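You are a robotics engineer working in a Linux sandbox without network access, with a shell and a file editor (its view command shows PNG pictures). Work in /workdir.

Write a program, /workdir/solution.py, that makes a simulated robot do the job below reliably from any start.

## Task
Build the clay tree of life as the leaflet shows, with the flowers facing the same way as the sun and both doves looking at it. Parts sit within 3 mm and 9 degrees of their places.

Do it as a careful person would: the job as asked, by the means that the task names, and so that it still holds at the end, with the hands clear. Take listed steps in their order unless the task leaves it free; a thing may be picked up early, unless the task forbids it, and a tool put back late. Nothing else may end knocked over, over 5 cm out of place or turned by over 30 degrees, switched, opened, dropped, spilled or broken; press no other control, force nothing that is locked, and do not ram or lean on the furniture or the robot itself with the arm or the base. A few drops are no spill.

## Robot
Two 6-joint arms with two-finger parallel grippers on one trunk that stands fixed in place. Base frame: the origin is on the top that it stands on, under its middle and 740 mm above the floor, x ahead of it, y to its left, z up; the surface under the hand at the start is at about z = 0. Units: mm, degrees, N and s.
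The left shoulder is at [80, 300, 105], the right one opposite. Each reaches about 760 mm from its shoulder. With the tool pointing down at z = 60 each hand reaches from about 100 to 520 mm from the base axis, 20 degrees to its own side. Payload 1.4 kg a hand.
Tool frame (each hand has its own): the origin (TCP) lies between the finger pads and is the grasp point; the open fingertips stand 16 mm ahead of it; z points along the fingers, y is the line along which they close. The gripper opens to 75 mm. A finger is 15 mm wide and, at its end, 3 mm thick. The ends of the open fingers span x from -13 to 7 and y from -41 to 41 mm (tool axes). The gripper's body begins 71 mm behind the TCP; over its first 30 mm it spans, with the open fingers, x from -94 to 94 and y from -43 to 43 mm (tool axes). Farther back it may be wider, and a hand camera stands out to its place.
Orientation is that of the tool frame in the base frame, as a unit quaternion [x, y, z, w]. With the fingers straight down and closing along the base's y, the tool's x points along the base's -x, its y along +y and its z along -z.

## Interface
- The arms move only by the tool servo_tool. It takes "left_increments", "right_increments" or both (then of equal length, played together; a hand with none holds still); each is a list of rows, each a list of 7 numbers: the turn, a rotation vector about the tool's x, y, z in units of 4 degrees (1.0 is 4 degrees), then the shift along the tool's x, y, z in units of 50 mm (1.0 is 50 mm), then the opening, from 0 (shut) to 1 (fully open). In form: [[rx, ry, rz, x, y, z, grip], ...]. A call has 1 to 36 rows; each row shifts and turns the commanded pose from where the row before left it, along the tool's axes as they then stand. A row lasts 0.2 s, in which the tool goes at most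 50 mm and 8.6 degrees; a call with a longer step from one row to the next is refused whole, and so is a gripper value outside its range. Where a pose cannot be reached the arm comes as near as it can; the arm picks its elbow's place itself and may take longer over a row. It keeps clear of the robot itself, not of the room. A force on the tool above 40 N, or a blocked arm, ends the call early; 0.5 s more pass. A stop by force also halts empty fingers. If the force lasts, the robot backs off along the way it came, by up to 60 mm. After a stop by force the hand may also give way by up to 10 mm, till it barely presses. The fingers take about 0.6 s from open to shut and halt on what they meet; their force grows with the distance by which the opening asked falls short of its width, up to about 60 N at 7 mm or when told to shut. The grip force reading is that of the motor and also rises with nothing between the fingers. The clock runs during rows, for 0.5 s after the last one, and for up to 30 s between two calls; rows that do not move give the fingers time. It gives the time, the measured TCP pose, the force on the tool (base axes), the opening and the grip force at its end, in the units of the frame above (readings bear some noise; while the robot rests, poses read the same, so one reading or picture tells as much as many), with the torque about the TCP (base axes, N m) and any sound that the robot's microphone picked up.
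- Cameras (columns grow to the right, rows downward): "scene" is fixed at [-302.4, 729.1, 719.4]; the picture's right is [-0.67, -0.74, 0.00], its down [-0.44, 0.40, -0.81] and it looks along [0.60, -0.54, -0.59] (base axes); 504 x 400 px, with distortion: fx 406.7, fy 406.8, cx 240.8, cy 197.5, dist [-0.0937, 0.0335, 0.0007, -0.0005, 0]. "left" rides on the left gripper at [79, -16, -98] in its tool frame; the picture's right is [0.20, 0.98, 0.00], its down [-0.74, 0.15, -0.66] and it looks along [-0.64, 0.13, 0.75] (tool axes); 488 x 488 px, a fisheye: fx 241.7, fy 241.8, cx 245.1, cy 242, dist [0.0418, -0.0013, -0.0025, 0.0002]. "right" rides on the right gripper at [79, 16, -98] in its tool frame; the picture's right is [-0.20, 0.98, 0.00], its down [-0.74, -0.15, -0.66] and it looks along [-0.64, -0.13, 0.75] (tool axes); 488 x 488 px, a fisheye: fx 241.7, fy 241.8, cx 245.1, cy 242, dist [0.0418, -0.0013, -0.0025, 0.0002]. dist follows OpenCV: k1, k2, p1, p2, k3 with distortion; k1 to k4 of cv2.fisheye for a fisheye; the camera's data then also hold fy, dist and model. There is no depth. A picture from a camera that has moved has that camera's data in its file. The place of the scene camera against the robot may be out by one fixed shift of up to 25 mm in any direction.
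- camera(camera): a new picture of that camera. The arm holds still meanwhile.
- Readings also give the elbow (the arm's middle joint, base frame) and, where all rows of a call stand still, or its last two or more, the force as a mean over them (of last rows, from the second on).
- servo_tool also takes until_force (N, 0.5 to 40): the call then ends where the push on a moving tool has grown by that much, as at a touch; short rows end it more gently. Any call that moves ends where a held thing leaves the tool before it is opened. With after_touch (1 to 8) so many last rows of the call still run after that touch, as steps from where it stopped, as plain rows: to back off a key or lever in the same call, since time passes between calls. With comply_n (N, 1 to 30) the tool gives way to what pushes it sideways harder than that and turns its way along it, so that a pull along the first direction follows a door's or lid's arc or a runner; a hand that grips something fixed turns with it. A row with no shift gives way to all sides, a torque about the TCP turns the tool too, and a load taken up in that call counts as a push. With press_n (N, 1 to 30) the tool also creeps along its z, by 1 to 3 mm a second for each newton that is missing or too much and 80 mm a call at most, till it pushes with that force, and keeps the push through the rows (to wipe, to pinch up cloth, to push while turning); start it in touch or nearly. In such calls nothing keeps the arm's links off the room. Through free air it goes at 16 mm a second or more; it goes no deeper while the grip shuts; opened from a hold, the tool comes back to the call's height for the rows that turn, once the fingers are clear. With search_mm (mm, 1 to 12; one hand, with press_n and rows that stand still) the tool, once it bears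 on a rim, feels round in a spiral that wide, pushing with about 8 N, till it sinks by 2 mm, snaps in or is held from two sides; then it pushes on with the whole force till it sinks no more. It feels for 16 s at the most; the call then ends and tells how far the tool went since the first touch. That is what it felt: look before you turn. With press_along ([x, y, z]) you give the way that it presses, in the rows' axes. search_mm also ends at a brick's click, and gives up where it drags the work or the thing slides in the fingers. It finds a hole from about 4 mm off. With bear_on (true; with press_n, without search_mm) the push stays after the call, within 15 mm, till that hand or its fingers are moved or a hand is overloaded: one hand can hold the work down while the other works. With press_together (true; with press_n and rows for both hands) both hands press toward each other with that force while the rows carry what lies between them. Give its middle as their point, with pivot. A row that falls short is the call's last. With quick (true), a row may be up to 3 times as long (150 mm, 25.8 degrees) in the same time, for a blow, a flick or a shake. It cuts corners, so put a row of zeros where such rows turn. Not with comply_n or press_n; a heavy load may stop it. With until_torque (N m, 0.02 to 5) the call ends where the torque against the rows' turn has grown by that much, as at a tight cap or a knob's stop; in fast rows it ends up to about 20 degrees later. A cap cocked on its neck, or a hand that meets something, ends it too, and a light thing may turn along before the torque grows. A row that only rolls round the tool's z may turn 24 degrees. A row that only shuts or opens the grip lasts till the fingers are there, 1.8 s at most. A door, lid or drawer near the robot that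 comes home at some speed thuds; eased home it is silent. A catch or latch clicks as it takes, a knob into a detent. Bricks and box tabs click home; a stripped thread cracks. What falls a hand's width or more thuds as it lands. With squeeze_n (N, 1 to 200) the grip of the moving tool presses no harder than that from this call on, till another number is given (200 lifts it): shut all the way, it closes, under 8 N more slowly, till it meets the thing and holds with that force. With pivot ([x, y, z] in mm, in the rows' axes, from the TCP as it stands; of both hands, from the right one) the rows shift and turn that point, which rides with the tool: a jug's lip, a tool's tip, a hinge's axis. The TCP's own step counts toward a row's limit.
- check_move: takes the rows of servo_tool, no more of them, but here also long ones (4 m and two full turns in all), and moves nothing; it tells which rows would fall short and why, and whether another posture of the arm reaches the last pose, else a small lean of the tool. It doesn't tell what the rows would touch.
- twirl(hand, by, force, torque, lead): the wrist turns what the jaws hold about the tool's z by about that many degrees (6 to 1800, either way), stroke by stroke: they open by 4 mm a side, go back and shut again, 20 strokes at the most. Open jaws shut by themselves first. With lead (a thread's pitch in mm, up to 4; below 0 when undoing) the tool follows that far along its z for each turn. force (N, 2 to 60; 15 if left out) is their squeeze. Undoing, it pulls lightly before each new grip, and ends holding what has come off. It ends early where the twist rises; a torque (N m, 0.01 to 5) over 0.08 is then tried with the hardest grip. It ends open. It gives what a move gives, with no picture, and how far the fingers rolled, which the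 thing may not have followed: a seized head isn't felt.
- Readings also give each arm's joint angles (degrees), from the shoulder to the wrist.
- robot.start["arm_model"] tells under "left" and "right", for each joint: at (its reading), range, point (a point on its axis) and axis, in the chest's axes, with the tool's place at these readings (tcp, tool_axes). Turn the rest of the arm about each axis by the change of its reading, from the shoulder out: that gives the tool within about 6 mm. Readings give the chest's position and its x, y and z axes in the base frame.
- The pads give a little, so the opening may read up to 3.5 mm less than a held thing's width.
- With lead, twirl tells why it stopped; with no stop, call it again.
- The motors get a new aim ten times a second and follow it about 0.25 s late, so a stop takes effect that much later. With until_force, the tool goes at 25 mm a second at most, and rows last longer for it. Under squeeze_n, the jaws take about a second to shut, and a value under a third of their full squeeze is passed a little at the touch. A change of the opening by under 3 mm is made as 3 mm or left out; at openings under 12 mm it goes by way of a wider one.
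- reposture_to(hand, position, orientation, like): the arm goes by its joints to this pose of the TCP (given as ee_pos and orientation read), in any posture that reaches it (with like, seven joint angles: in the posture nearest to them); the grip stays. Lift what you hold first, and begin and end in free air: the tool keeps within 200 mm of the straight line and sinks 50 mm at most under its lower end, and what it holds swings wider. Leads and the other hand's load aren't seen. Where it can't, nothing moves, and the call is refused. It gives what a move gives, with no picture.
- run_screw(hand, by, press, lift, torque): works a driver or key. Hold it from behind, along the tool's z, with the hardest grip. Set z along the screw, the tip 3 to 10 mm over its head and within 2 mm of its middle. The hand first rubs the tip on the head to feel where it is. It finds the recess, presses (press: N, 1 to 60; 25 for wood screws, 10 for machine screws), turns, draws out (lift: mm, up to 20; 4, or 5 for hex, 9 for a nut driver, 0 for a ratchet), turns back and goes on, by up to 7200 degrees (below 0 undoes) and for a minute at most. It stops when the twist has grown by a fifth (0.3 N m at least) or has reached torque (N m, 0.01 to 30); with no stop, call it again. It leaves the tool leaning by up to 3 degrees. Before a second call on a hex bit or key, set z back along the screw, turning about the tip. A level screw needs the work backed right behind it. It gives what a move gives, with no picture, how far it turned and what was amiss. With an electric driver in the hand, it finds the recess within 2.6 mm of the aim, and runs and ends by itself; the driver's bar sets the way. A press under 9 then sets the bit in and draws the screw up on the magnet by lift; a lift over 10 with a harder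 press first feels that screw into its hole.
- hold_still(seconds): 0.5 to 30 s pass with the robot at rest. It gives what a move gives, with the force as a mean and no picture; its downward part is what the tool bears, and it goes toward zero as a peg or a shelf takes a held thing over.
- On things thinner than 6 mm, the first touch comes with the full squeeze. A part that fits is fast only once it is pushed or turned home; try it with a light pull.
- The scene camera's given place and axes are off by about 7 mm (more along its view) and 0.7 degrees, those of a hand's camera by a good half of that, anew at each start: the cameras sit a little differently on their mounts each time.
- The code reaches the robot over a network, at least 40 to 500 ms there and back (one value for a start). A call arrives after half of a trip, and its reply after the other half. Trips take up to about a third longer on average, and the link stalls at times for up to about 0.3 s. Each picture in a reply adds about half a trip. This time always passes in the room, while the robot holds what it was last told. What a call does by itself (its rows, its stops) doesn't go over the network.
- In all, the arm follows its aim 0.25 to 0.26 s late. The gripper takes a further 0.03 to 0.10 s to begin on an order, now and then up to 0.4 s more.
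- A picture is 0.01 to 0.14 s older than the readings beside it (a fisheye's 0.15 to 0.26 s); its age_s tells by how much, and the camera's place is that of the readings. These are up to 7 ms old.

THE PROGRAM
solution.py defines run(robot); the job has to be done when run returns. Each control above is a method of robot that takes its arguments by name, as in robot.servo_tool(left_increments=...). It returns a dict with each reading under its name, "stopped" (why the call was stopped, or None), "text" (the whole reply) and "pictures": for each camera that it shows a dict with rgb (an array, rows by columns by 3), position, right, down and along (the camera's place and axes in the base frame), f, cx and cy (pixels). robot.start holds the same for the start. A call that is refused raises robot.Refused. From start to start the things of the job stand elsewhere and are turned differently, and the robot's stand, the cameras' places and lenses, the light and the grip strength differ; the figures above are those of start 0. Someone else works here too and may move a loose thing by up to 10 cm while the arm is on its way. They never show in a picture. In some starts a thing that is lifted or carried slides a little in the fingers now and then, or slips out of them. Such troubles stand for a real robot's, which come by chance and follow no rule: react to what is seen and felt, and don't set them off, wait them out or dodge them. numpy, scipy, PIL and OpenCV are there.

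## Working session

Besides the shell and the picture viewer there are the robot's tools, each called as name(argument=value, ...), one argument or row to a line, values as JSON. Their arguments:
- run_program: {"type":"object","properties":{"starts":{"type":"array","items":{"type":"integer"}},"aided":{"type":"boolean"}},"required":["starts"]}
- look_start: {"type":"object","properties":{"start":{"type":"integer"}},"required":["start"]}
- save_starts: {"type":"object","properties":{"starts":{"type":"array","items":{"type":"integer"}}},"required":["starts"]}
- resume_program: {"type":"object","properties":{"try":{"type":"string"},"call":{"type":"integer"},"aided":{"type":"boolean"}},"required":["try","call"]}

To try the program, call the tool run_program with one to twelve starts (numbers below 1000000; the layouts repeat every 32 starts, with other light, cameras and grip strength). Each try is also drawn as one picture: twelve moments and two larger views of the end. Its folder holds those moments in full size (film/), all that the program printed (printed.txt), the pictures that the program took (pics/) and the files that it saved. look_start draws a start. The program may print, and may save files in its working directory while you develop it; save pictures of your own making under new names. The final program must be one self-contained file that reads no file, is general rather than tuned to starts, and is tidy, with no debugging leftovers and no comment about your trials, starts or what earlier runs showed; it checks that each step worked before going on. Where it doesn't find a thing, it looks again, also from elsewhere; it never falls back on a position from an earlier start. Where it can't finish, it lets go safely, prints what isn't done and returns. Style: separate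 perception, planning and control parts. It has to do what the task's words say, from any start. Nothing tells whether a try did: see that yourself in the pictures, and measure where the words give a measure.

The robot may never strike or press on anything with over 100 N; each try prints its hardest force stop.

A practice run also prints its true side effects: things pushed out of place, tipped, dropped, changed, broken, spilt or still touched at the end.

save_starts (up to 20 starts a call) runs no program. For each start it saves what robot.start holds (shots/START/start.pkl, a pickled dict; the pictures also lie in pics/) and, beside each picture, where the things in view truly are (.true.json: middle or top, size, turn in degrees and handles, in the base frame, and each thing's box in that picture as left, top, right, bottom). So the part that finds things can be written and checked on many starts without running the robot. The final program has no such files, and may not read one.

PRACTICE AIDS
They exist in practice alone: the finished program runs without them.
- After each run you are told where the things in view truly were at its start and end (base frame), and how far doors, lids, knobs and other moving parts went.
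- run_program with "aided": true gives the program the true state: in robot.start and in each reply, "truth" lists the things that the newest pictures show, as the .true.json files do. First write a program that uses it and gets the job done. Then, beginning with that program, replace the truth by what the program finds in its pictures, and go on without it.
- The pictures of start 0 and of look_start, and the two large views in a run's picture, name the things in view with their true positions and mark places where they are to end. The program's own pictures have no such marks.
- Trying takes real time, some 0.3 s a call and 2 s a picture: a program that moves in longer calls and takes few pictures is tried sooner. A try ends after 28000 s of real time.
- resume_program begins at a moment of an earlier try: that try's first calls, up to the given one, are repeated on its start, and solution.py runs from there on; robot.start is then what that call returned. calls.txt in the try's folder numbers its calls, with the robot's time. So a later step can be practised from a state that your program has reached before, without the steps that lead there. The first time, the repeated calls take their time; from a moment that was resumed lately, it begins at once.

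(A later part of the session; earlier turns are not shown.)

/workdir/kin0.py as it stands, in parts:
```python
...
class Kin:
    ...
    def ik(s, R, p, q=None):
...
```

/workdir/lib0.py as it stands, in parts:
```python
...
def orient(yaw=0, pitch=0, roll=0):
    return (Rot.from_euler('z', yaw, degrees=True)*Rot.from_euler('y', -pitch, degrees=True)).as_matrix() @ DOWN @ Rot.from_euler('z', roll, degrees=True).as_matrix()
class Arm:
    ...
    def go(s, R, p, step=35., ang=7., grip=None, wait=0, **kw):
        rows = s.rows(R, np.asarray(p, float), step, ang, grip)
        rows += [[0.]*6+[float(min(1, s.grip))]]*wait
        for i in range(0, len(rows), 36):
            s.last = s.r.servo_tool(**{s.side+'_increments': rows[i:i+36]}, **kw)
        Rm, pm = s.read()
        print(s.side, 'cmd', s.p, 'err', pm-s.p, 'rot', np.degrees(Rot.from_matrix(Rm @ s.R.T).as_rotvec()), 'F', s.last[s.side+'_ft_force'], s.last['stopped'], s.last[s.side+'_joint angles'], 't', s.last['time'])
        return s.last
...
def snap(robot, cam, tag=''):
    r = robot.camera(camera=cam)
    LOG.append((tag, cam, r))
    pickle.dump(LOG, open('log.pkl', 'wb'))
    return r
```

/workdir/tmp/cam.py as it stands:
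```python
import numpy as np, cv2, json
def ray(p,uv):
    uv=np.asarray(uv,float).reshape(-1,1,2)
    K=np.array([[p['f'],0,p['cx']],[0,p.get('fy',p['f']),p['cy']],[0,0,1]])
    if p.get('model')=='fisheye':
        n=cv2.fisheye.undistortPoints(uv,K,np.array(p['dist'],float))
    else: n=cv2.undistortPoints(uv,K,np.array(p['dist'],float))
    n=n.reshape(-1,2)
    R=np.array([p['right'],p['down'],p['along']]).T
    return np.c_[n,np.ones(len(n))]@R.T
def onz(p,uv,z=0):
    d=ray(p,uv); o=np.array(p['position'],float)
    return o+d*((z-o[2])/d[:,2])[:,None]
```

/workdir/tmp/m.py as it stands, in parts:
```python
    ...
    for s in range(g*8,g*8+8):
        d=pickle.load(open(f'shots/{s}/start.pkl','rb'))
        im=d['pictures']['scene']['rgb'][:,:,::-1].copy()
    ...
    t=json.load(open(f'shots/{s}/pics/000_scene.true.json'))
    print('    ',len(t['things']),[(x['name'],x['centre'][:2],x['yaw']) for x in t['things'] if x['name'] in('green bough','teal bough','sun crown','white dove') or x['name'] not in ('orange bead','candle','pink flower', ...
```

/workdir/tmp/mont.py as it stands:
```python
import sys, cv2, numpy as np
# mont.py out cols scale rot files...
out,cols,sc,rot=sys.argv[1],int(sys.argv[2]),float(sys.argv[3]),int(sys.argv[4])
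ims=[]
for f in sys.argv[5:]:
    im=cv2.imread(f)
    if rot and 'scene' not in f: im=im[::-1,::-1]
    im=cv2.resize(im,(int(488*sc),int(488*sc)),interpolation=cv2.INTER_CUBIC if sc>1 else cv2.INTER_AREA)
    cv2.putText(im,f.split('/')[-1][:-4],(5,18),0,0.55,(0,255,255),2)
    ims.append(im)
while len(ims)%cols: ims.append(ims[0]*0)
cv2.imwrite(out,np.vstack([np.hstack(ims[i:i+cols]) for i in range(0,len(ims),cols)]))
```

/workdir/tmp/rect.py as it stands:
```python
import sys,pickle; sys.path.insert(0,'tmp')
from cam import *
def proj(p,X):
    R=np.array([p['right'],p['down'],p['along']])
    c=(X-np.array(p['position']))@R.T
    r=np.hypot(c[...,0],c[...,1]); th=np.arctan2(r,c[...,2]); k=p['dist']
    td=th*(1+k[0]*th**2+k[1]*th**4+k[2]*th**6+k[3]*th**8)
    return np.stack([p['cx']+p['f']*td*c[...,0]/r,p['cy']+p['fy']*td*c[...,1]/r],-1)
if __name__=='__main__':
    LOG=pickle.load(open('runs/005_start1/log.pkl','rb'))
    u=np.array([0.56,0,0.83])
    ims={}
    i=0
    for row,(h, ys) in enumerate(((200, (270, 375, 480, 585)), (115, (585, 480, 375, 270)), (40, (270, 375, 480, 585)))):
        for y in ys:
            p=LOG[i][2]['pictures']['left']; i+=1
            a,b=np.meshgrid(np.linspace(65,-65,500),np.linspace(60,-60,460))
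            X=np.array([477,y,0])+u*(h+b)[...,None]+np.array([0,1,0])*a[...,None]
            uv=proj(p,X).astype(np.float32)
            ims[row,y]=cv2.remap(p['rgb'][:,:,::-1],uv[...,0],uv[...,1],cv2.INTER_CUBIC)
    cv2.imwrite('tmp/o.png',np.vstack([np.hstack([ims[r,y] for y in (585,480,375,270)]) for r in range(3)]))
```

View /workdir/tmp/o.png

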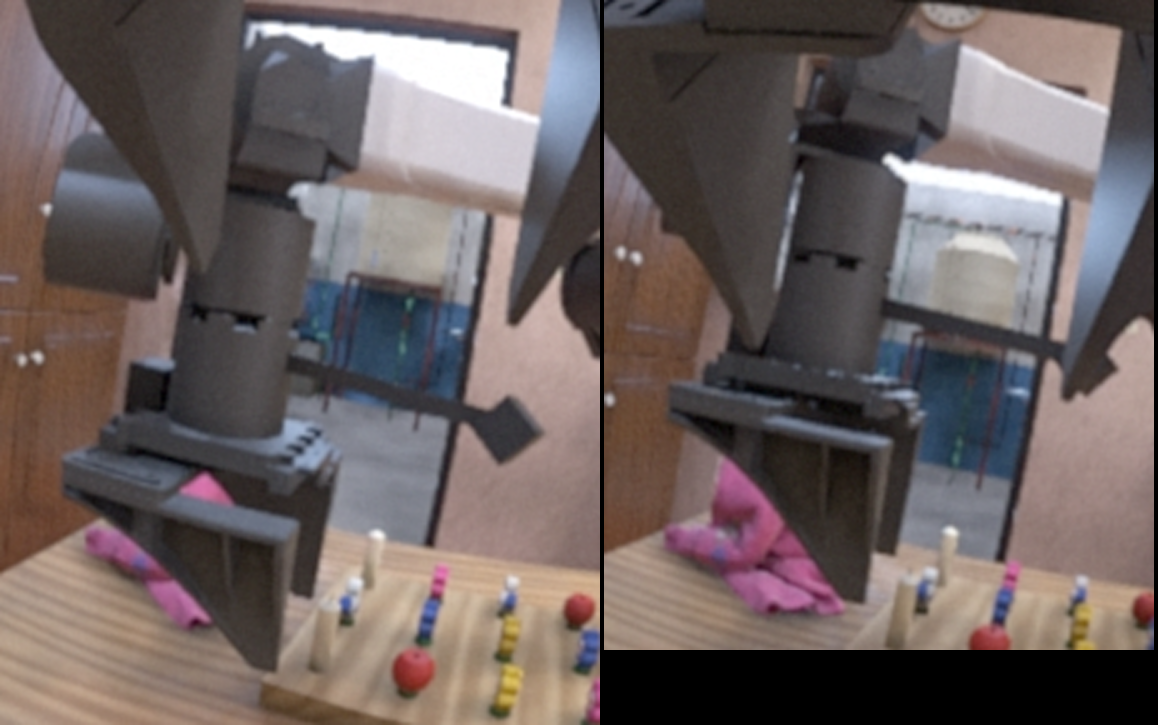

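View /workdir/runs/006_start3/film.png

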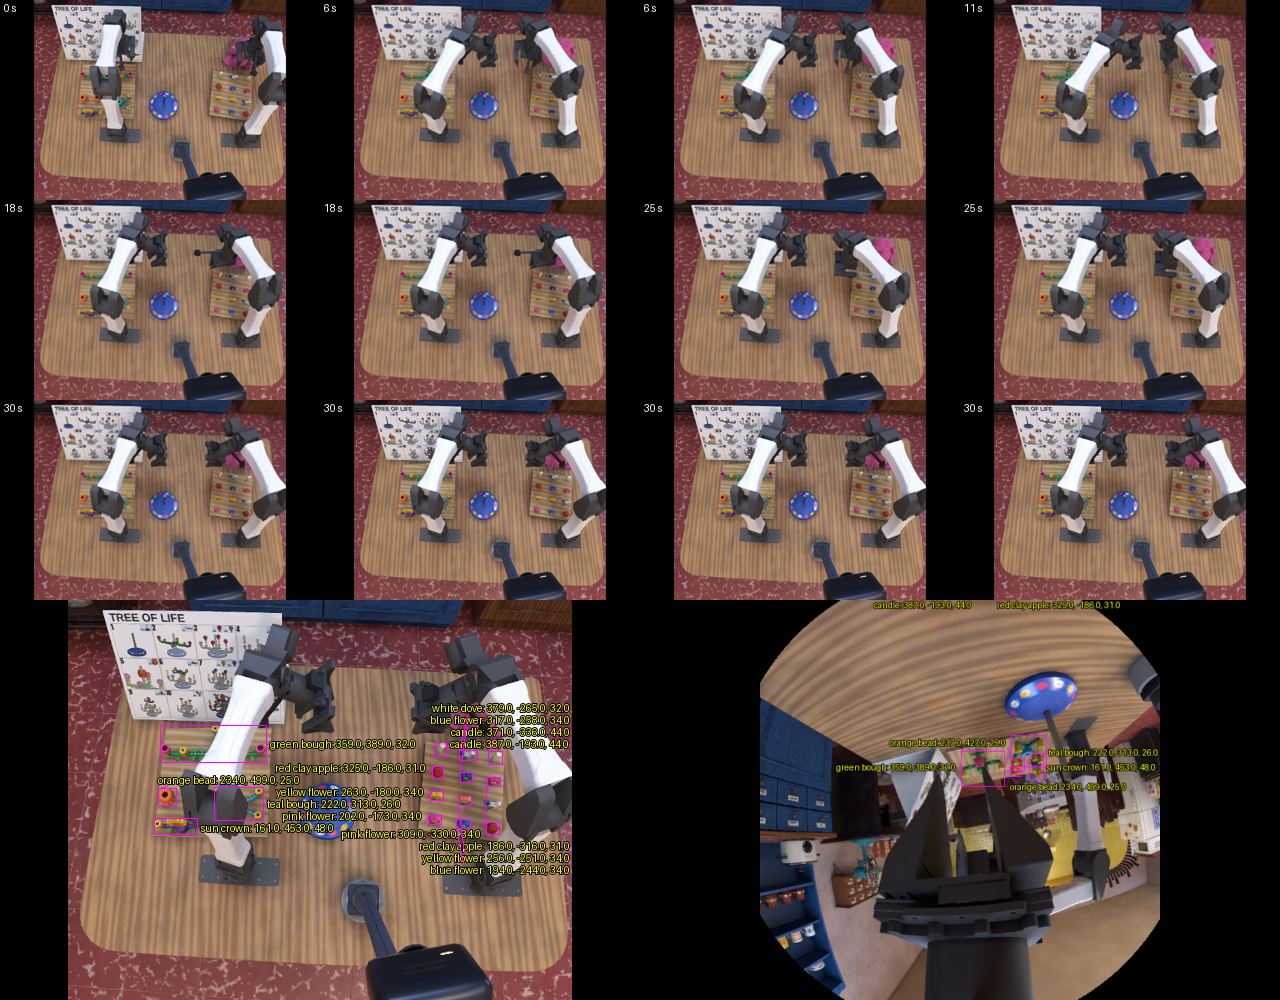

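```bash
cd /workdir; cat > tmp/a.py <<'E'
import sys,pickle; sys.path.insert(0,'tmp')
from cam import *
def projs(p,X):
    R=np.array([p['right'],p['down'],p['along']]); c=(X-p['position'])@R.T
    x,y=c[...,0]/c[...,2],c[...,1]/c[...,2]; r=x*x+y*y; k=p['dist']; s=1+k[0]*r+k[1]*r*r
    return np.stack([p['cx']+p['f']*x*s,p['cy']+p['fy']*y*s],-1).astype(np.float32)
ims=[];lf=[]
for s in range(32):
    d=pickle.load(open(f'shots/{s}/start.pkl','rb')); p=d['pictures']['scene']
    gx,gy=np.meshgrid(np.arange(400,100,-1.25),np.arange(240,-60,-1.25),indexing='ij')
    uv=projs(p,np.stack([gx,gy,gx*0+15],-1))
    im=cv2.remap(p['rgb'][:,:,::-1],uv[...,0],uv[...,1],cv2.INTER_CUBIC)
    b=(im[...,0].astype(int)-im[...,2]>70)
    cv2.putText(im,str(s),(5,20),0,0.7,(0,255,255),2); ims.append(im)
    t=json.load(open(f'shots/{s}/pics/000_right.true.json'))['things']
    T={}
    for x in t: T.setdefault(x['name'],[]).append(np.array(x['centre'][:2]))
    yaw=np.radians([x['yaw'] for x in t if x['name']=='candle'][0]+90); c0=T['yellow flower'][0]
    Rm=np.array([[np.cos(yaw),np.sin(yaw)],[-np.sin(yaw),np.cos(yaw)]])
    print(s,'foot',round(gx[b].mean()),round(gy[b].mean()),' '.join(k[:3]+''.join('%d%d,'%tuple(np.round(Rm@(c-c0)/[62,72])+1) for c in v) for k,v in T.items() if k[:3] not in('gre','tea','sun','ora')))
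cv2.imwrite('tmp/o.png',np.vstack([np.hstack(ims[i:i+8]) for i in range(0,32,8)]))
E
python3 tmp/a.py
```

```text
0 foot 210 68 can32,30, pin20,02, red22,00, yel11,12, blu01,21, whi31,
1 foot 237 84 can32,30, pin20,02, red22,00, yel11,12, blu01,21, whi31,
2 foot 205 45 can32,30, pin20,02, red22,00, yel11,12, blu01,21, whi31,
3 foot 238 90 can32,30, pin20,02, red22,00, yel11,12, blu01,21, whi31,
4 foot 204 99 can32,30, pin20,02, red22,00, yel11,12, blu01,21, whi31,
5 foot 232 74 can32,30, pin20,02, red22,00, yel11,12, blu01,21, whi31,
6 foot 194 52 can32,30, pin20,02, red22,00, yel11,12, blu01,21, whi31,
7 foot 266 110 can32,30, pin20,02, red22,00, yel11,12, blu01,21, whi31,
8 foot 198 91 can32,30, pin20,02, red22,00, yel11,12, blu01,21, whi31,
9 foot 235 96 can32,30, pin20,02, red22,00, yel11,12, blu01,21, whi31,
10 foot 215 94 can32,30, pin20,02, red22,00, yel11,12, blu01,21, whi31,
11 foot 193 83 can32,30, pin20,02, red22,00, yel11,12, blu01,21, whi31,
12 foot 229 88 can32,30, pin20,02, red22,00, yel11,12, blu01,21, whi31,
13 foot 213 84 can32,30, pin20,02, red22,00, yel11,12, blu01,21, whi31,
14 foot 231 98 can32,30, pin20,02, red22,00, yel11,12, blu01,21, whi31,
15 foot 223 94 can32,30, pin20,02, red22,00, yel11,12, blu01,21, whi31,
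16 foot 215 68 can32,30, pin20,02, red22,00, yel11,12, blu01,21, whi31,
17 foot 228 89 can32,30, pin20,02, red22,00, yel11,12, blu01,21, whi31,
18 foot 223 86 can32,30, pin20,02, red22,00, yel11,12, blu01,21, whi31,
19 foot 242 87 can32,30, pin20,02, red22,00, yel11,12, blu01,21, whi31,
20 foot 224 74 can32,30, pin20,02, red22,00, yel11,12, blu01,21, whi31,
21 foot 236 99 can32,30, pin20,02, red22,00, yel11,12, blu01,21, whi31,
22 foot 227 99 can32,30, pin20,02, red22,00, yel11,12, blu01,21, whi31,
23 foot 222 93 can32,30, pin20,02, red22,00, yel11,12, blu01,21, whi31,
24 foot 222 98 can32,30, pin20,02, red22,00, yel11,12, blu01,21, whi31,
25 foot 222 86 can32,30, pin20,02, red22,00, yel11,12, blu01,21, whi31,
26 foot 217 100 can32,30, pin20,02, red22,00, yel11,12, blu01,21, whi31,
27 foot 240 98 can32,30, pin20,02, red22,00, yel11,12, blu01,21, whi31,
28 foot 209 93 can32,30, pin20,02, red22,00, yel11,12, blu01,21, whi31,
29 foot 245 93 can32,30, pin20,02, red22,00, yel11,12, blu01,21, whi31,
30 foot 222 72 can32,30, pin20,02, red22,00, yel11,12, blu01,21, whi31,
31 foot 223 89 can32,30, pin20,02, red22,00, yel11,12, blu01,21, whi31,
```

View /workdir/tmp/o.png

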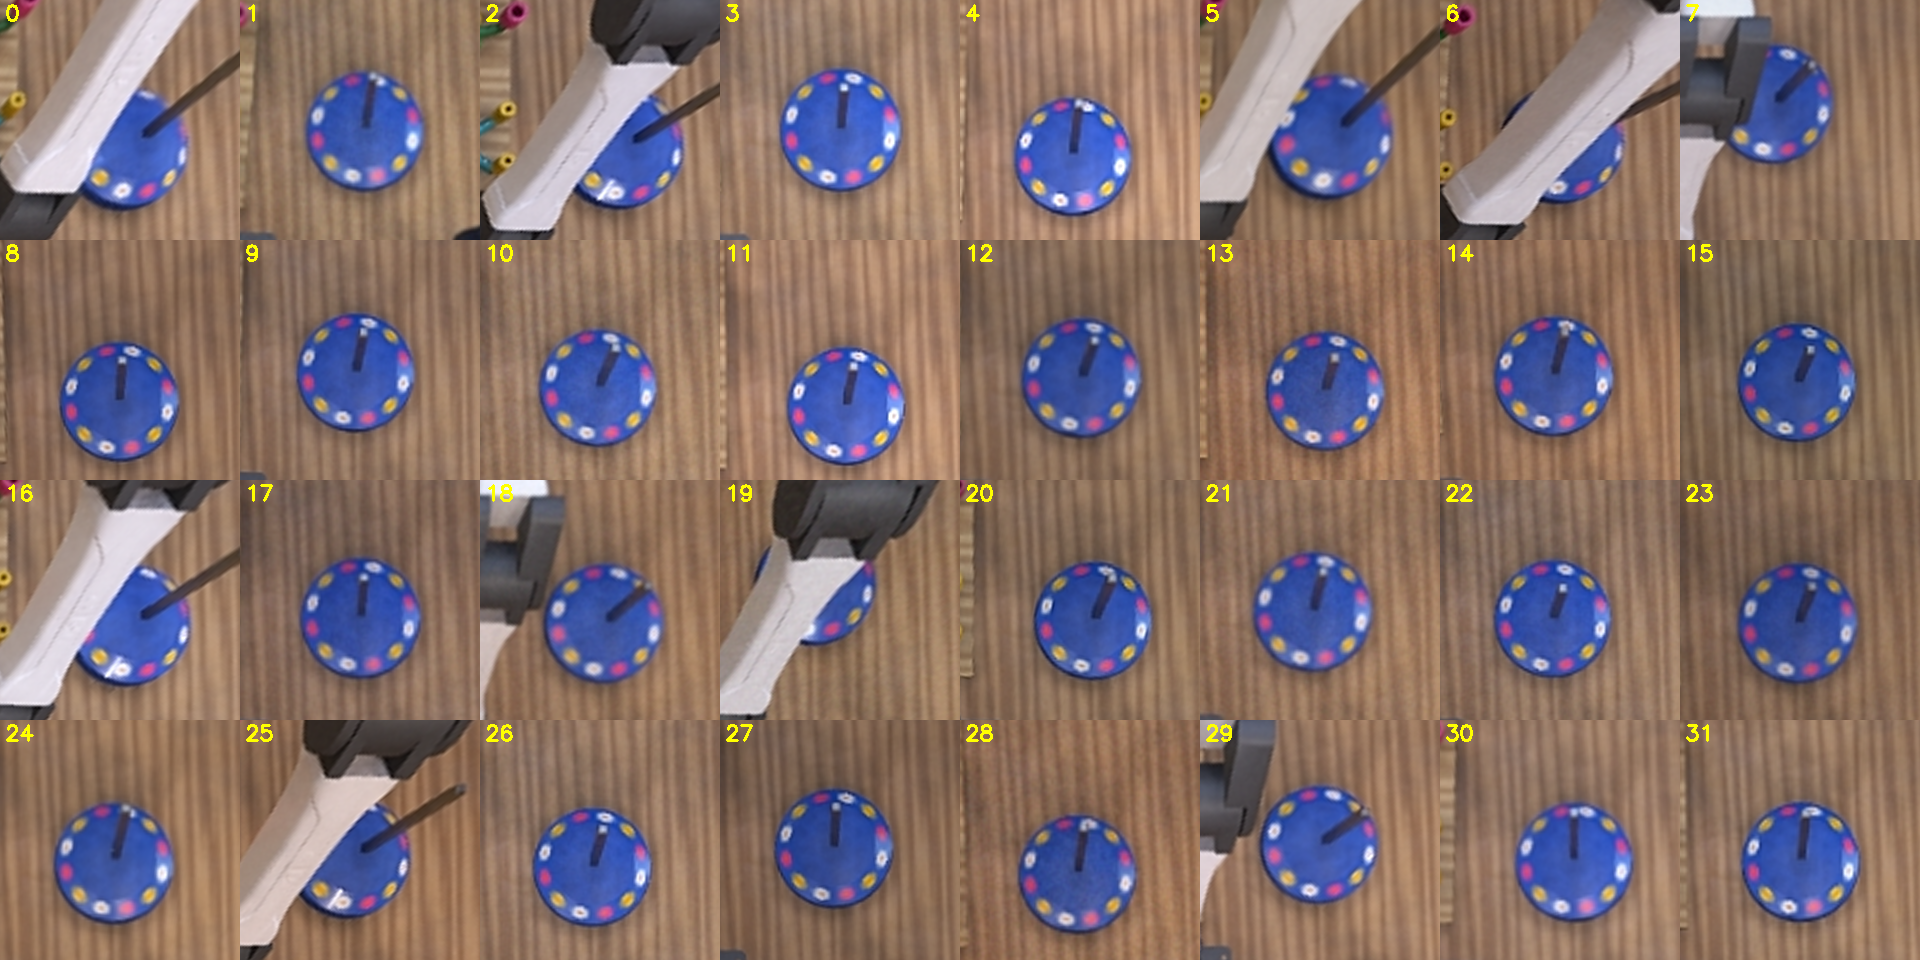

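```bash
cd /workdir; cat lib0.py kin0.py > solution.py; cat >> solution.py <<'E'
CAM = {'left': np.array([79., -16, -98]), 'right': np.array([79., 16, -98])}
GP = np.array([[0, 41, 16], [0, -41, 16], [-90, 55, -55], [-90, -55, -55], [7, 60, -55], [7, -60, -55], [95, 0, -98], [75, 0, -85], [-45, 45, -20], [-45, -45, -20]], float)
def tour(robot, arm, K, views, zmin, post):
    for T, yaw, pitch, d in views:
        R = orient(yaw, pitch)
        v = np.array([-0.17, -0.05*np.sign(CAM[arm.side][1]), 1]); v /= np.linalg.norm(v)
        for dd in range(d, d+120, 10):
            p = np.array(T) - dd*R @ v - R @ CAM[arm.side]
            pts = GP @ R.T + p
            dp = np.linalg.norm(pts[:, :2]-post, axis=1)
            if pts[:, 2].min() > zmin and not ((dp < 70) & (pts[:, 2] < 195)).any() and (pts[:, 0]-0.67*pts[:, 2] < 450).all(): break
        q, m = K.ik(R, p)
        if m < 4: print('skip', T, yaw, pitch, m); continue
        arm.go(R, p, wait=1)
        snap(robot, arm.side, (T, yaw, pitch))
def run(robot):
    post = np.array([220, 90])
    tr = {t['name']: t for t in robot.start['truth']}
    if tr['green bough']['yaw'] == -94:
        L = Arm(robot, 'left'); K = Kin(robot.start, 'left')
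        v = []
        for T in ([354, 370, 25], [354, 440, 30], [354, 300, 30], [209, 310, 25], [238, 440, 25], [164, 456, 45]):
            for yaw, pitch in ((0, 0), (50, 20), (0, 30), (-50, 20), (-90, 5)):
                v.append((T, yaw, pitch, 130))
        v += [([164, 456, 45], 60, 50, 120), ([164, 456, 45], 20, 55, 120), ([354, 370, 25], 0, 50, 120)]
        tour(robot, L, K, v, 100, post)
        L.go(orient(-40, 30), [260, 260, 230])
        v = [([220, 90, 60], -90, 45, 230), ([220, 90, 60], -60, 40, 230), ([220, 90, 60], -30, 35, 200), ([220, 90, 130], -50, 55, 150), ([220, 90, 100], -50, 20, 200), ([220, 90, 100], -100, 25, 200)]
        tour(robot, L, K, v, 100, post)
    else:
        A = Arm(robot, 'right'); K = Kin(robot.start, 'right')
        v = []
        for T in ([379, -240, 40], [256, -290, 40], [230, -200, 40]):
            for yaw, pitch in ((0, 0), (60, 30), (0, 30), (0, 50), (-50, 35), (-85, 30), (90, 30), (120, 20)):
                v.append((T, yaw, pitch, 120))
        tour(robot, A, K, v, 95, post)
        A.go(orient(50, 30), [260, -100, 230])
        v = [([220, 90, 60], 90, 45, 230), ([220, 90, 60], 60, 40, 230), ([220, 90, 60], 30, 35, 200), ([220, 90, 130], 50, 55, 150), ([220, 90, 130], 70, 30, 150), ([220, 90, 100], 100, 35, 200)]
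        tour(robot, A, K, v, 100, post)
E
```

```text
(no output)
```

run_program(
  starts=[1,3],
  aided=true,
)

```text
start 1: the program ran to its end; ended at 93 s after 77 calls; force stops 0; side effects: none; picture: runs/007_start1/film.png
truly, at the start (base frame, mm): green bough middle [354.0, 370.0, 32.0], turned -94.0 degrees; teal bough middle [209.0, 310.0, 26.0], turned -94.0 degrees; sun crown middle [164.0, 456.0, 48.0], turned -94.0 degrees; orange bead middle [242.0, 494.0, 25.0], turned -94.0 degrees; orange bead middle [237.0, 422.0, 25.0], turned -94.0 degrees; candle middle [402.0, -159.0, 44.0], turned -90.0 degrees; candle middle [402.0, -303.0, 44.0], turned -90.0 degrees; pink flower middle [340.0, -303.0, 34.0], turned -90.0 degrees; pink flower middle [216.0, -159.0, 34.0], turned -90.0 degrees; red clay apple middle [340.0, -159.0, 31.0], turned -90.0 degrees; red clay apple middle [216.0, -303.0, 31.0], turned -90.0 degrees; yellow flower middle [278.0, -231.0, 34.0], turned -90.0 degrees; yellow flower middle [278.0, -159.0, 34.0], turned -90.0 degrees; blue flower middle [216.0, -231.0, 34.0], turned -90.0 degrees; blue flower middle [340.0, -231.0, 34.0], turned -90.0 degrees; white dove middle [402.0, -231.0, 32.0], turned -90.0 degrees
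truly, at the end (base frame, mm): green bough middle [354.0, 370.0, 32.0], turned -94.0 degrees; teal bough middle [231.0, 331.0, 26.0], turned -94.0 degrees; sun crown middle [164.0, 456.0, 48.0], turned -94.0 degrees; orange bead middle [242.0, 494.0, 25.0], turned -94.0 degrees; orange bead middle [237.0, 422.0, 25.0], turned -94.0 degrees; candle middle [402.0, -159.0, 44.0], turned -90.0 degrees; candle middle [402.0, -303.0, 44.0], turned -90.0 degrees; pink flower middle [340.0, -303.0, 34.0], turned -90.0 degrees; pink flower middle [216.0, -159.0, 34.0], turned -90.0 degrees; red clay apple middle [340.0, -159.0, 31.0], turned -90.0 degrees; red clay apple middle [216.0, -303.0, 31.0], turned -90.0 degrees; yellow flower middle [278.0, -231.0, 34.0], turned -90.0 degrees; yellow flower middle [278.0, -159.0, 34.0], turned -90.0 degrees; blue flower middle [216.0, -231.0, 34.0], turned -90.0 degrees; blue flower middle [340.0, -231.0, 34.0], turned -90.0 degrees; white dove middle [402.0, -231.0, 32.0], turned -90.0 degrees
61.5
left cmd [255.6 430.2 116.2] err [ -71.7 -107.6  -18.2] rot [-17.9 -23.4  87.4] F [1.5, 0.6, 1.0] None [-5.6, -74.6, 0.0, 149.1, 61.8, 101.5, 31.5] t 62.9
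left cmd [244.6 400.7 117.9] err [-60.7 -78.1 -20. ] rot [-36.  -34.7 124.6] F [-0.1, 1.1, 0.9] None [-5.6, -74.6, 0.0, 149.1, 61.8, 101.5, 31.5] t 64.2
left cmd [212.9 463.1 124.2] err [ -28.8 -141.3  -26.6] rot [ -0.2 -46.2  42.6] F [0.8, -1.3, 1.1] None [-6.3, -75.2, 0.0, 149.4, 61.9, 101.1, 34.1] t 65.6
left cmd [176.2 483.2 118.8] err [   7.9 -161.4  -21.3] rot [  4.6 -27.1  -7.9] F [0.4, 0.0, 1.6] None [-6.3, -75.2, 0.0, 149.4, 61.9, 101.1, 34.1] t 66.9
left cmd [185.8 464.6 115. ] err [  -1.4 -145.6  -17.2] rot [-10.  -17.9  36.4] F [0.0, 0.4, 1.6] None [-4.1, -75.9, 0.0, 149.5, 61.8, 101.5, 32.2] t 68.5
left cmd [188.7 439.2 118.8] err [  -4.3 -120.2  -21.1] rot [-19.3 -23.9  86.2] F [-0.1, 0.2, 0.5] None [-4.1, -75.9, 0.0, 149.6, 61.7, 101.5, 32.2] t 69.8
skip [164, 456, 45] -90 5 -8.498236787381936
left cmd [158.7 465.  113.2] err [  26.5 -146.6  -16.2] rot [-14.9  -7.8 -21.6] F [-0.6, 0.3, -1.0] None [4.6, -74.9, 0.0, 149.5, 63.1, 109.7, 42.3] t 71.4
left cmd [143.5 457.2 121.9] err [  41.8 -138.9  -24.8] rot [-19.    2.1  17.5] F [-0.6, 0.7, -1.2] None [4.7, -74.8, 0.0, 149.5, 63.1, 109.8, 42.4] t 72.8
left cmd [324.7 377.1 113.4] err [ 51.  -76.7 -16.5] rot [-19.1   2.5  18.5] F [-1.2, -0.7, -0.4] None [-4.2, -21.9, 0.0, 139.5, 15.2, 88.3, 23.7] t 75.3
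left cmd [260. 260. 230.] err [ 92.7 -48.4  21.4] rot [-19.1   1.7  18.4] F [-1.1, 0.3, -1.8] None [4.4, -10.3, 0.0, 91.2, 64.4, 65.5, -4.6] t 77.8
left cmd [223.7 168.5 191. ] err [124.3 -61.8  55.7] rot [-18.9   2.1  18.4] F [0.1, 0.5, 0.4] None [14.7, -11.5, 0.0, 104.1, 42.6, 39.2, -32.3] t 80.4
left cmd [185.6 156.  203.8] err [130.5 -67.9  61.7] rot [-19.3   1.6  17.6] F [0.3, 0.5, -1.5] None [30.0, -19.4, 0.0, 103.3, 43.0, 71.1, 2.4] t 82.8
left cmd [168.3 123.6 209.8] err [139.8 -68.4  73.8] rot [-19.3   1.8  17.8] F [-0.6, 0.6, -0.9] None [43.9, -7.5, 0.0, 83.4, 60.8, 97.2, 35.0] t 85.1
left cmd [214.1 109.6 206.9] err [141.3 -52.7  72.1] rot [-18.8   2.3  18.5] F [0.8, -1.5, 1.2] None [36.3, -19.1, 0.0, 109.5, 22.9, 86.9, 15.7] t 87.5
left cmd [226.9  90.6 217.2] err [147.5 -43.2  79.6] rot [-19.2   1.8  18.3] F [0.5, 0.0, 0.3] None [32.5, 24.4, 0.0, 36.1, 87.3, 76.5, 7.7] t 90.0
left cmd [226.7  95.2 217.1] err [147.2 -44.9  78. ] rot [-18.8   2.   18.4] F [-2.2, 0.4, -1.8] None [28.6, 21.8, 0.0, 42.5, 86.8, 55.6, -43.3] t 92.9

start 3: the program ran to its end; ended at 78 s after 57 calls; force stops 0; side effects: none; picture: runs/007_start3/film.png
truly, at the start (base frame, mm): green bough middle [359.0, 389.0, 32.0], turned -88.0 degrees; teal bough middle [222.0, 313.0, 26.0], turned -88.0 degrees; sun crown middle [161.0, 453.0, 48.0], turned -88.0 degrees; orange bead middle [234.0, 499.0, 25.0], turned -88.0 degrees; orange bead middle [237.0, 427.0, 25.0], turned -88.0 degrees; candle middle [387.0, -193.0, 44.0], turned -96.0 degrees; candle middle [371.0, -336.0, 44.0], turned -96.0 degrees; pink flower middle [309.0, -330.0, 34.0], turned -96.0 degrees; pink flower middle [202.0, -173.0, 34.0], turned -96.0 degrees; red clay apple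 middle [325.0, -186.0, 31.0], turned -96.0 degrees; red clay apple middle [186.0, -316.0, 31.0], turned -96.0 degrees; yellow flower middle [256.0, -251.0, 34.0], turned -96.0 degrees; yellow flower middle [263.0, -180.0, 34.0], turned -96.0 degrees; blue flower middle [194.0, -244.0, 34.0], turned -96.0 degrees; blue flower middle [317.0, -258.0, 34.0], turned -96.0 degrees; white dove middle [379.0, -265.0, 32.0], turned -96.0 degrees
truly, at the end (base frame, mm): green bough middle [359.0, 389.0, 32.0], turned -88.0 degrees; teal bough middle [222.0, 313.0, 26.0], turned -88.0 degrees; sun crown middle [161.0, 453.0, 48.0], turned -88.0 degrees; orange bead middle [234.0, 499.0, 25.0], turned -88.0 degrees; orange bead middle [237.0, 427.0, 25.0], turned -88.0 degrees; candle middle [387.0, -193.0, 44.0], turned -96.0 degrees; pink flower middle [202.0, -173.0, 34.0], turned -96.0 degrees; red clay apple middle [325.0, -186.0, 31.0], turned -96.0 degrees; yellow flower middle [256.0, -251.0, 34.0], turned -96.0 degrees; yellow flower middle [263.0, -180.0, 34.0], turned -96.0 degrees; blue flower middle [194.0, -244.0, 34.0], turned -96.0 degrees; blue flower middle [317.0, -258.0, 34.0], turned -96.0 degrees; bough board middle [289.0, 386.0, 5.0], turned -88.0 degrees; tree of life leaflet middle [555.0, 425.0, 133.0], turned -90.0 degrees; blue clay foot middle [220.0, 90.0, 85.0], turned -90.0 degrees; figure board middle [286.0, -255.0, 11.0], turned -96.0 degrees
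, 83.8, 118.9, 93.1] t 34.7
right cmd [ 264.6 -268.2  110. ] err [ 9.2 -1.1 -0.2] rot [-0.2 10.5 -0.1] F [-0.8, 0.7, 0.1] None [-3.2, -2.3, 0.0, 111.5, 83.2, 60.8, -93.5] t 40.6
right cmd [ 248.7 -261.1  113.8] err [16.  -0.8 -3. ] rot [  3.   11.  -12.2] F [1.1, -0.2, 1.1] None [2.6, -2.1, 0.0, 110.7, 87.6, 66.2, -106.9] t 42.0
right cmd [ 278.9 -207.1  119.2] err [26.5 -7.5 -7.4] rot [  3.1  10.8 -11.4] F [-2.1, -0.2, 0.4] None [11.5, 14.3, 0.0, 94.3, 80.8, 83.9, 22.4] t 46.5
right cmd [ 248.4 -185.4  110. ] err [30.9 -4.  -1.2] rot [  2.2  11.2 -12.2] F [1.5, -0.4, 0.2] None [17.0, -14.0, 0.0, 121.2, 55.0, 69.2, -24.8] t 49.4
right cmd [ 251.8 -208.6  110. ] err [25.7 -2.9 -1.5] rot [  3.1  10.9 -11.4] F [-0.2, 0.0, -0.6] None [22.6, -15.9, 0.0, 121.5, 57.5, 98.9, 33.2] t 52.0
right cmd [ 235.2 -209.1  108.2] err [24.8  0.1  1.3] rot [  2.8  11.4 -11.5] F [0.5, 0.5, 0.2] None [37.3, -32.4, 0.0, 135.2, 48.8, 117.0, 42.6] t 53.5
right cmd [ 233.5 -217.5  111.6] err [24.5 -0.5  1. ] rot [  2.4  10.9 -11.3] F [0.3, -0.1, -0.9] None [31.8, -5.5, 0.0, 112.7, 81.7, 116.5, 92.9] t 56.0
skip [230, -200, 40] -85 30 -8.40867589110065
right cmd [ 238.6 -178.2  110. ] err [32.2 -1.4  1.8] rot [  2.6  10.9 -12.1] F [1.1, -0.3, 0.8] None [15.8, -8.6, 0.0, 116.7, 65.3, 57.4, -57.3] t 61.2
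right cmd [ 222.7 -171.1  113.8] err [34.7  2.1  5.5] rot [  3.   11.2 -12.2] F [2.6, 0.3, 0.5] None [24.0, -1.7, 0.0, 107.8, 80.1, 62.0, -83.8] t 63.1
right cmd [ 260. -100.  230.] err [ 69.8 -14.4  -2.1] rot [  3.3  11.  -11.4] F [-1.5, -0.1, -2.1] None [28.7, 4.3, 0.0, 77.4, 75.4, 77.1, -4.7] t 66.0
right cmd [223.7  11.5 191. ] err [86.  -9.2  8.1] rot [  2.6  10.9 -12.1] F [0.2, 0.7, 0.0] None [38.9, 4.3, 0.0, 91.5, 49.1, 55.9, -23.3] t 68.2
right cmd [185.6  24.  203.8] err [92.5 -1.6 16.7] rot [  3.2  10.8 -11.3] F [-0.6, -0.8, -1.0] None [52.2, 3.5, 0.0, 84.6, 54.7, 83.8, 9.4] t 70.1
right cmd [168.3  56.4 209.8] err [101.    0.7  19.7] rot [  2.9  10.8 -11.2] F [-0.9, -2.4, -1.6] None [60.7, 22.1, 0.0, 54.6, 79.0, 102.6, 41.5] t 72.0
right cmd [214.1  70.4 206.9] err [102.1  -9.2  10.4] rot [  2.4  11.4 -12.3] F [0.1, 1.6, 0.7] None [55.7, 4.3, 0.0, 90.5, 36.5, 97.7, 19.4] t 73.8
right cmd [230.3  95.9 215.4] err [107.7 -13.3   9. ] rot [  3.9  10.2 -12.9] F [0.3, 1.0, 0.5] None [49.5, 43.3, 0.0, 22.2, 86.4, 76.9, -1.3] t 75.8
right cmd [230.2  64.9 214.3] err [101.2 -12.8   5.1] rot [  3.4  10.4 -13.1] F [2.4, 2.4, 1.0] None [43.5, 28.5, 0.0, 50.9, 75.3, 57.7, -32.7] t 77.7
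```

```bash
cd /workdir; ls runs; for r in runs/*; do ls $r/pics | wc -l; done
```

```text
002_start1
004_start1
005_start1
006_start3
007_start1
007_start3
6
32
56
38
82
62
```

```bash
cd /workdir; sed -n 12,26p runs/007_start1/printed.txt | cut -c1-190; sed -n 8,17p runs/007_start3/printed.txt| cut -c1-190;  python3 tmp/mont.py tmp/o2.png 6 0.68 1 $(ls runs/007_start1/pics/*left.png | tail -38 | head -24)
```

```text
left cmd [360.6 319.  121.2] err [-0.7 -0.5 -0.3] rot [ 0.1  0.3 -0.1] F [1.7, 0.1, 0.4] None [-1.3, 0.4, 0.0, 104.4, 62.0, 104.9, 46.8] t 35.2
left cmd [363.1 307.6 115.4] err [-1.9  0.1 -0.4] rot [0.3 0.1 0.6] F [2.3, -0.4, 0.7] None [-1.4, -11.3, 0.0, 119.3, 42.2, 89.8, -0.9] t 38.1
left cmd [371.6 290.2 121.2] err [-0.2  1.1  0. ] rot [ 0.3 -0.2  0.5] F [-1.4, -1.0, -0.3] None [-0.5, 2.6, 0.0, 102.2, 62.0, 75.0, -48.3] t 41.0
left cmd [360.6 260.7 122.9] err [-0.6  0.5  0.4] rot [-0.2 -0.5  0.6] F [-0.1, -0.1, 0.5] None [12.8, 7.0, 0.0, 96.8, 74.6, 85.1, -76.7] t 43.7
left cmd [254.5 316.2 123.9] err [-0.1 -0.6  0.3] rot [-0.2 -0.2  0. ] F [0.2, 0.0, -0.2] None [-3.9, -7.3, 0.0, 111.6, 75.6, 89.7, -3.9] t 47.7
left cmd [215.6 329.  116.2] err [0.1 0.5 1.2] rot [-0.1 -0.3 -0.5] F [0.5, 0.0, 0.6] None [-6.9, -33.0, 0.0, 129.1, 68.6, 103.4, 40.9] t 50.6
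left cmd [211.7 317.1 118.1] err [-0.7  2.9  0.6] rot [-0.9  2.2 10.8] F [0.5, 0.0, 0.6] None [-7.4, -44.7, 0.0, 134.9, 62.1, 91.0, 3.3] t 53.1
left cmd [226.6 300.2 116.2] err [-15.7  19.8   2.5] rot [-3.4 -7.4 60.8] F [0.6, 1.2, 1.4] None [-7.4, -44.7, 0.0, 134.9, 62.1, 91.0, 3.3] t 54.5
left cmd [215.6 270.7 117.9] err [-4.7 49.3  0.7] rot [-17.1 -19.5  99.5] F [0.6, 0.3, 0.9] None [-7.4, -44.7, 0.0, 134.9, 62.1, 91.0, 3.3] t 55.8
left cmd [283.5 446.2 123.9] err [ -72.6 -126.2   -5.4] rot [  2.  -27.7  10.8] F [0.1, -0.4, 0.3] None [-7.4, -44.7, 0.0, 134.9, 62.1, 91.0, 3.3] t 57.2
left cmd [244.6 459.  116.2] err [ -57.7 -132.7  -17.1] rot [  2.2 -24.8   0.6] F [0.2, 0.7, 0.3] None [-9.4, -69.8, 0.0, 147.6, 62.2, 101.5, 40.3] t 59.7
left cmd [240.7 447.1 118.1] err [ -56.8 -124.5  -20. ] rot [ -9.1 -16.9  37.6] F [0.0, -0.2, 1.6] None [-5.6, -74.6, 0.0, 149.1, 61.8, 101.5, 31.5] t 61.5
left cmd [255.6 430.2 116.2] err [ -71.7 -107.6  -18.2] rot [-17.9 -23.4  87.4] F [1.5, 0.6, 1.0] None [-5.6, -74.6, 0.0, 149.1, 61.8, 101.5, 31.5] t 62.9
left cmd [244.6 400.7 117.9] err [-60.7 -78.1 -20. ] rot [-36.  -34.7 124.6] F [-0.1, 1.1, 0.9] None [-5.6, -74.6, 0.0, 149.1, 61.8, 101.5, 31.5] t 64.2
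left cmd [212.9 463.1 124.2] err [ -28.8 -141.3  -26.6] rot [ -0.2 -46.2  42.6] F [0.8, -1.3, 1.1] None [-6.3, -75.2, 0.0, 149.4, 61.9, 101.1, 34.1] t 65.6
right cmd [ 371.7 -211.1  113.8] err [-0.9  0.1 -0.2] rot [ 0.3  0.1 -0.1] F [-1.7, -0.4, -0.5] None [13.2, 13.8, 0.0, 90.7, 81.5, 70.5, -107.7] t 19.1
right cmd [ 304.9 -297.1  119.2] err [ 0.6  1.3 -0.7] rot [ 0.3 -0.2  0.5] F [0.9, -0.4, 0.1] None [0.8, 3.6, 0.0, 102.4, 73.8, 89.7, 0.3] t 23.6
right cmd [ 274.4 -275.4  110. ] err [ 0.1 -1.4  0.2] rot [-0.3 -0.2 -0.4] F [2.0, 0.9, 1.0] None [-4.5, -21.9, 0.0, 126.1, 61.5, 63.5, -60.9] t 26.5
right cmd [ 277.8 -298.6  110. ] err [-1.3 -0.2 -0.8] rot [0.3 0.1 0.2] F [1.0, -0.4, 0.8] None [0.1, -31.3, 0.0, 133.1, 48.4, 89.7, 0.0] t 29.1
right cmd [ 261.2 -299.1  108.2] err [ 7.5 -0.3  0.1] rot [ 0.1 10.6  0. ] F [0.5, -0.3, 0.9] None [0.1, -43.3, 0.0, 141.4, 42.5, 89.9, 0.0] t 30.2
right cmd [ 259.5 -307.5  111.6] err [9.5 0.7 0.6] rot [ 0.2 10.1  0.2] F [-0.6, -1.2, -0.9] None [10.8, -17.8, 0.0, 122.7, 66.2, 117.9, 55.9] t 32.7
right cmd [ 249.3 -312.5  110. ] err [ 8.8 -0.7  2.5] rot [-0.4 10.3  0.6] F [0.2, -0.5, 0.2] None [8.4, -6.6, 0.0, 114.6, 83.8, 118.9, 93.1] t 34.7
right cmd [ 264.6 -268.2  110. ] err [ 9.2 -1.1 -0.2] rot [-0.2 10.5 -0.1] F [-0.8, 0.7, 0.1] None [-3.2, -2.3, 0.0, 111.5, 83.2, 60.8, -93.5] t 40.6
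right cmd [ 248.7 -261.1  113.8] err [16.  -0.8 -3. ] rot [  3.   11.  -12.2] F [1.1, -0.2, 1.1] None [2.6, -2.1, 0.0, 110.7, 87.6, 66.2, -106.9] t 42.0
right cmd [ 278.9 -207.1  119.2] err [26.5 -7.5 -7.4] rot [  3.1  10.8 -11.4] F [-2.1, -0.2, 0.4] None [11.5, 14.3, 0.0, 94.3, 80.8, 83.9, 22.4] t 46.5
```

View /workdir/tmp/o2.png

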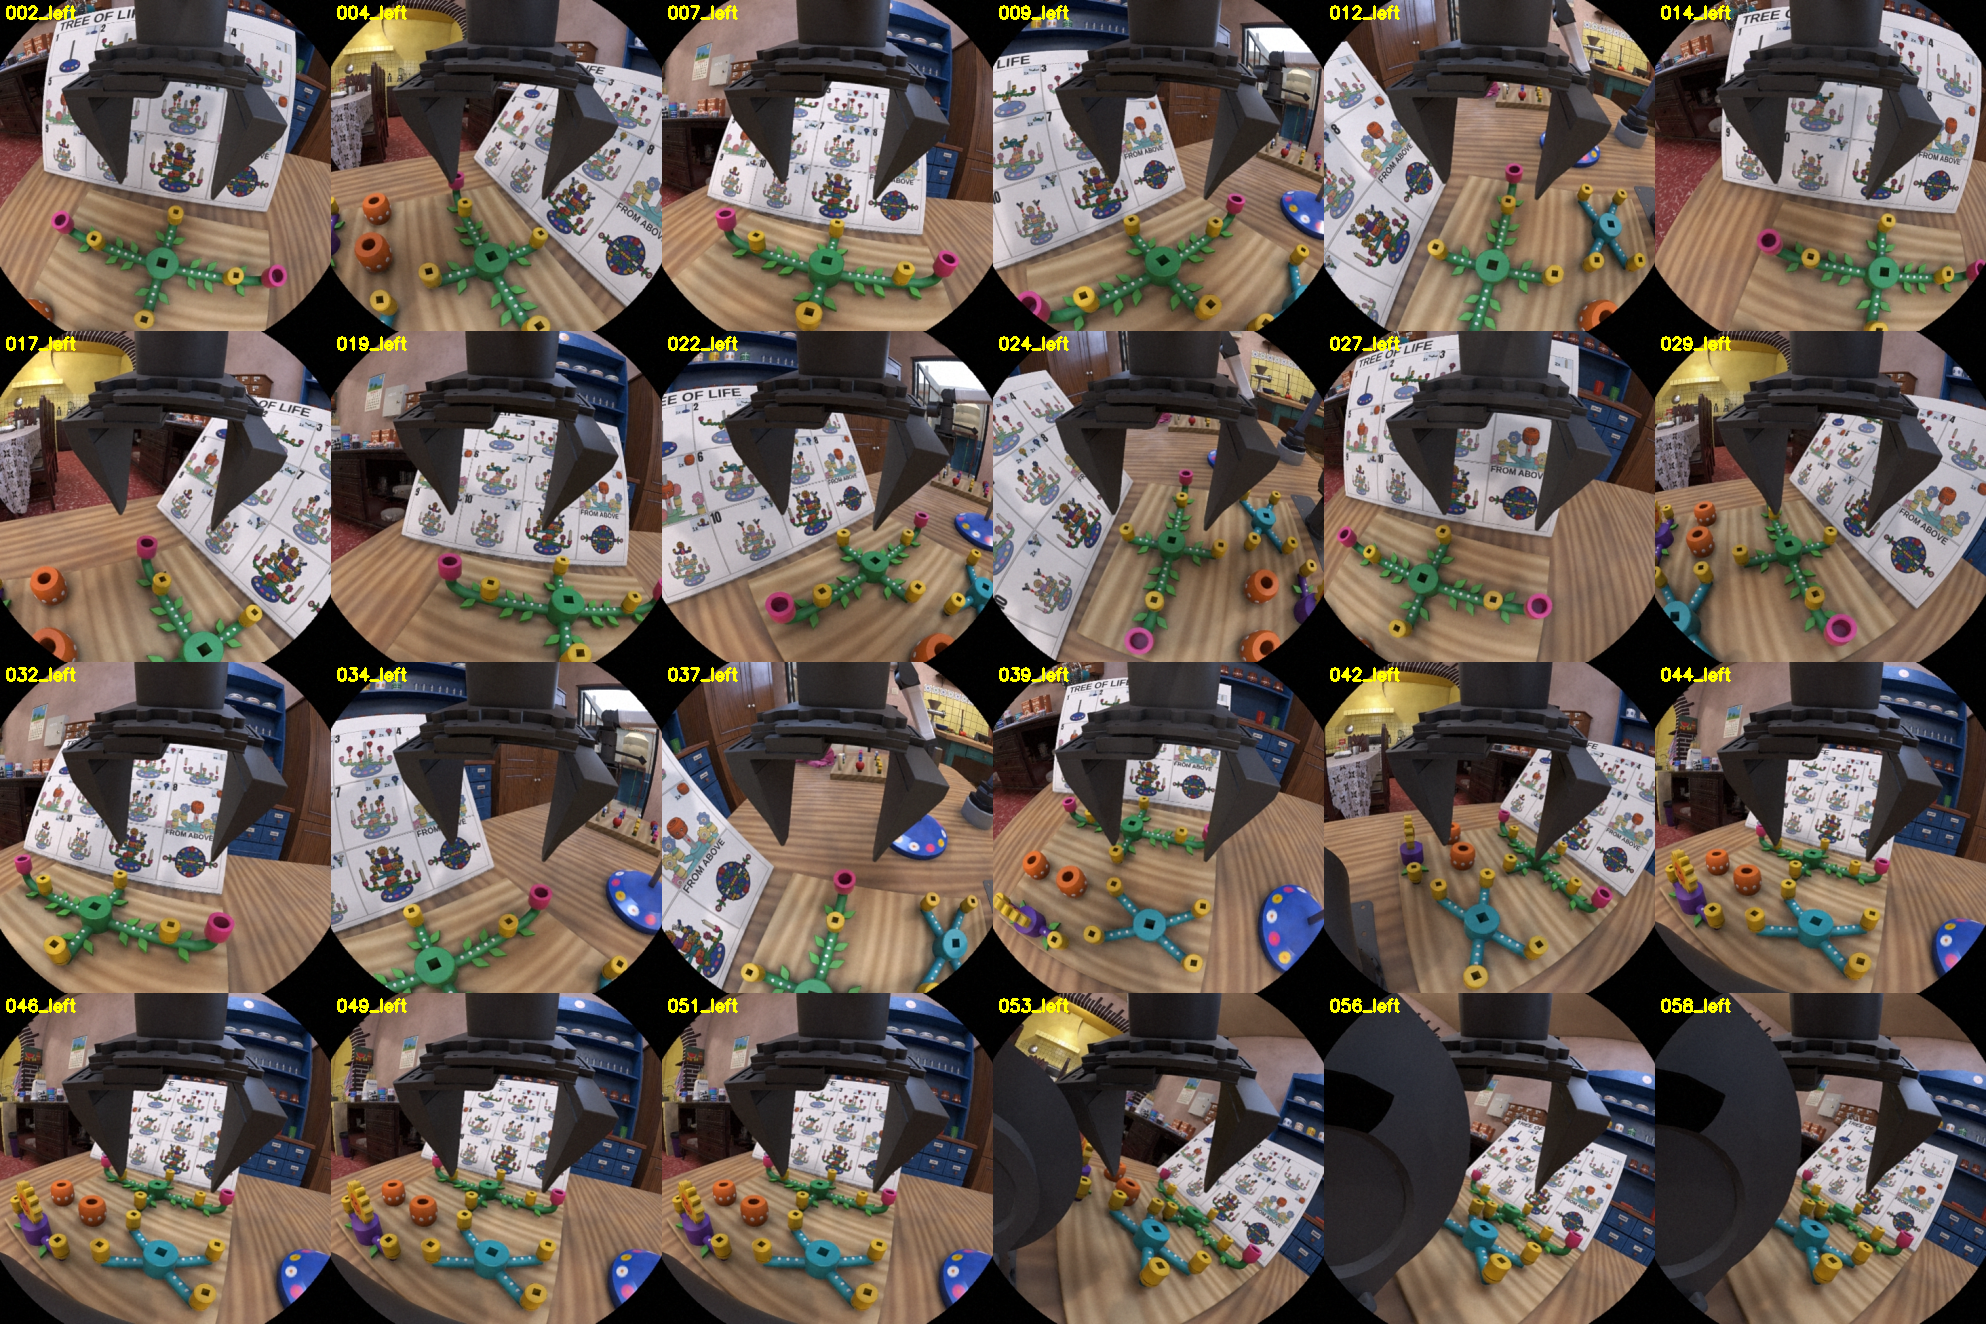

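```bash
cd /workdir; cat > tmp/view.py <<'E'
import sys,pickle; sys.path.insert(0,'tmp')
from rect import *
def pin(p,T,half,N=400):
    "upright pinhole view toward T covering +-half mm"
    o=np.array(p['position']); z=np.array(T,float)-o; D=np.linalg.norm(z); z/=D
    x=np.cross(z,[0,0,1.]); x/=np.linalg.norm(x); y=np.cross(z,x)
    a,b=np.meshgrid(np.linspace(-half,half,N),np.linspace(-half,half,N))
    uv=proj(p,np.array(T)+a[...,None]*x+b[...,None]*y).astype(np.float32)
    im=cv2.remap(p['rgb'][:,:,::-1],uv[...,0],uv[...,1],cv2.INTER_CUBIC)
    return (255*(im/255.)**0.8).astype(np.uint8)
def grid(ims,c,f='tmp/o.png'):
    while len(ims)%c: ims.append(ims[0]*0)
    cv2.imwrite(f,np.vstack([np.hstack(ims[i:i+c]) for i in range(0,len(ims),c)]))
if __name__=='__main__':
    A=pickle.load(open('runs/007_start1/log.pkl','rb')); B=pickle.load(open('runs/007_start3/log.pkl','rb'))
    P=lambda L,i:L[i][2]['pictures'][L[i][1]]
    ims=[pin(P(A,2),[354,370,25],50),pin(P(A,12),[348,270,35],45),pin(P(A,17),[231,331,25],65),pin(P(A,17),[164,456,45],70),pin(P(A,1),[237,422,25],35),
     pin(P(B,3),[379,-265,36],35),pin(P(B,3),[317,-258,40],35),pin(P(B,3),[387,-193,50],50),pin(P(B,3),[325,-186,36],35),pin(P(B,5),[317,-258,40],35),
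     pin(P(B,11),[256,-251,40],35),pin(P(B,19),[256,-251,40],35),pin(P(B,6),[379,-265,36],35),pin(P(B,0),[379,-265,36],35),pin(P(B,25),[220,90,90],110)]
    grid(ims,5)
E
python3 tmp/view.py
```

```text
(no output)
```

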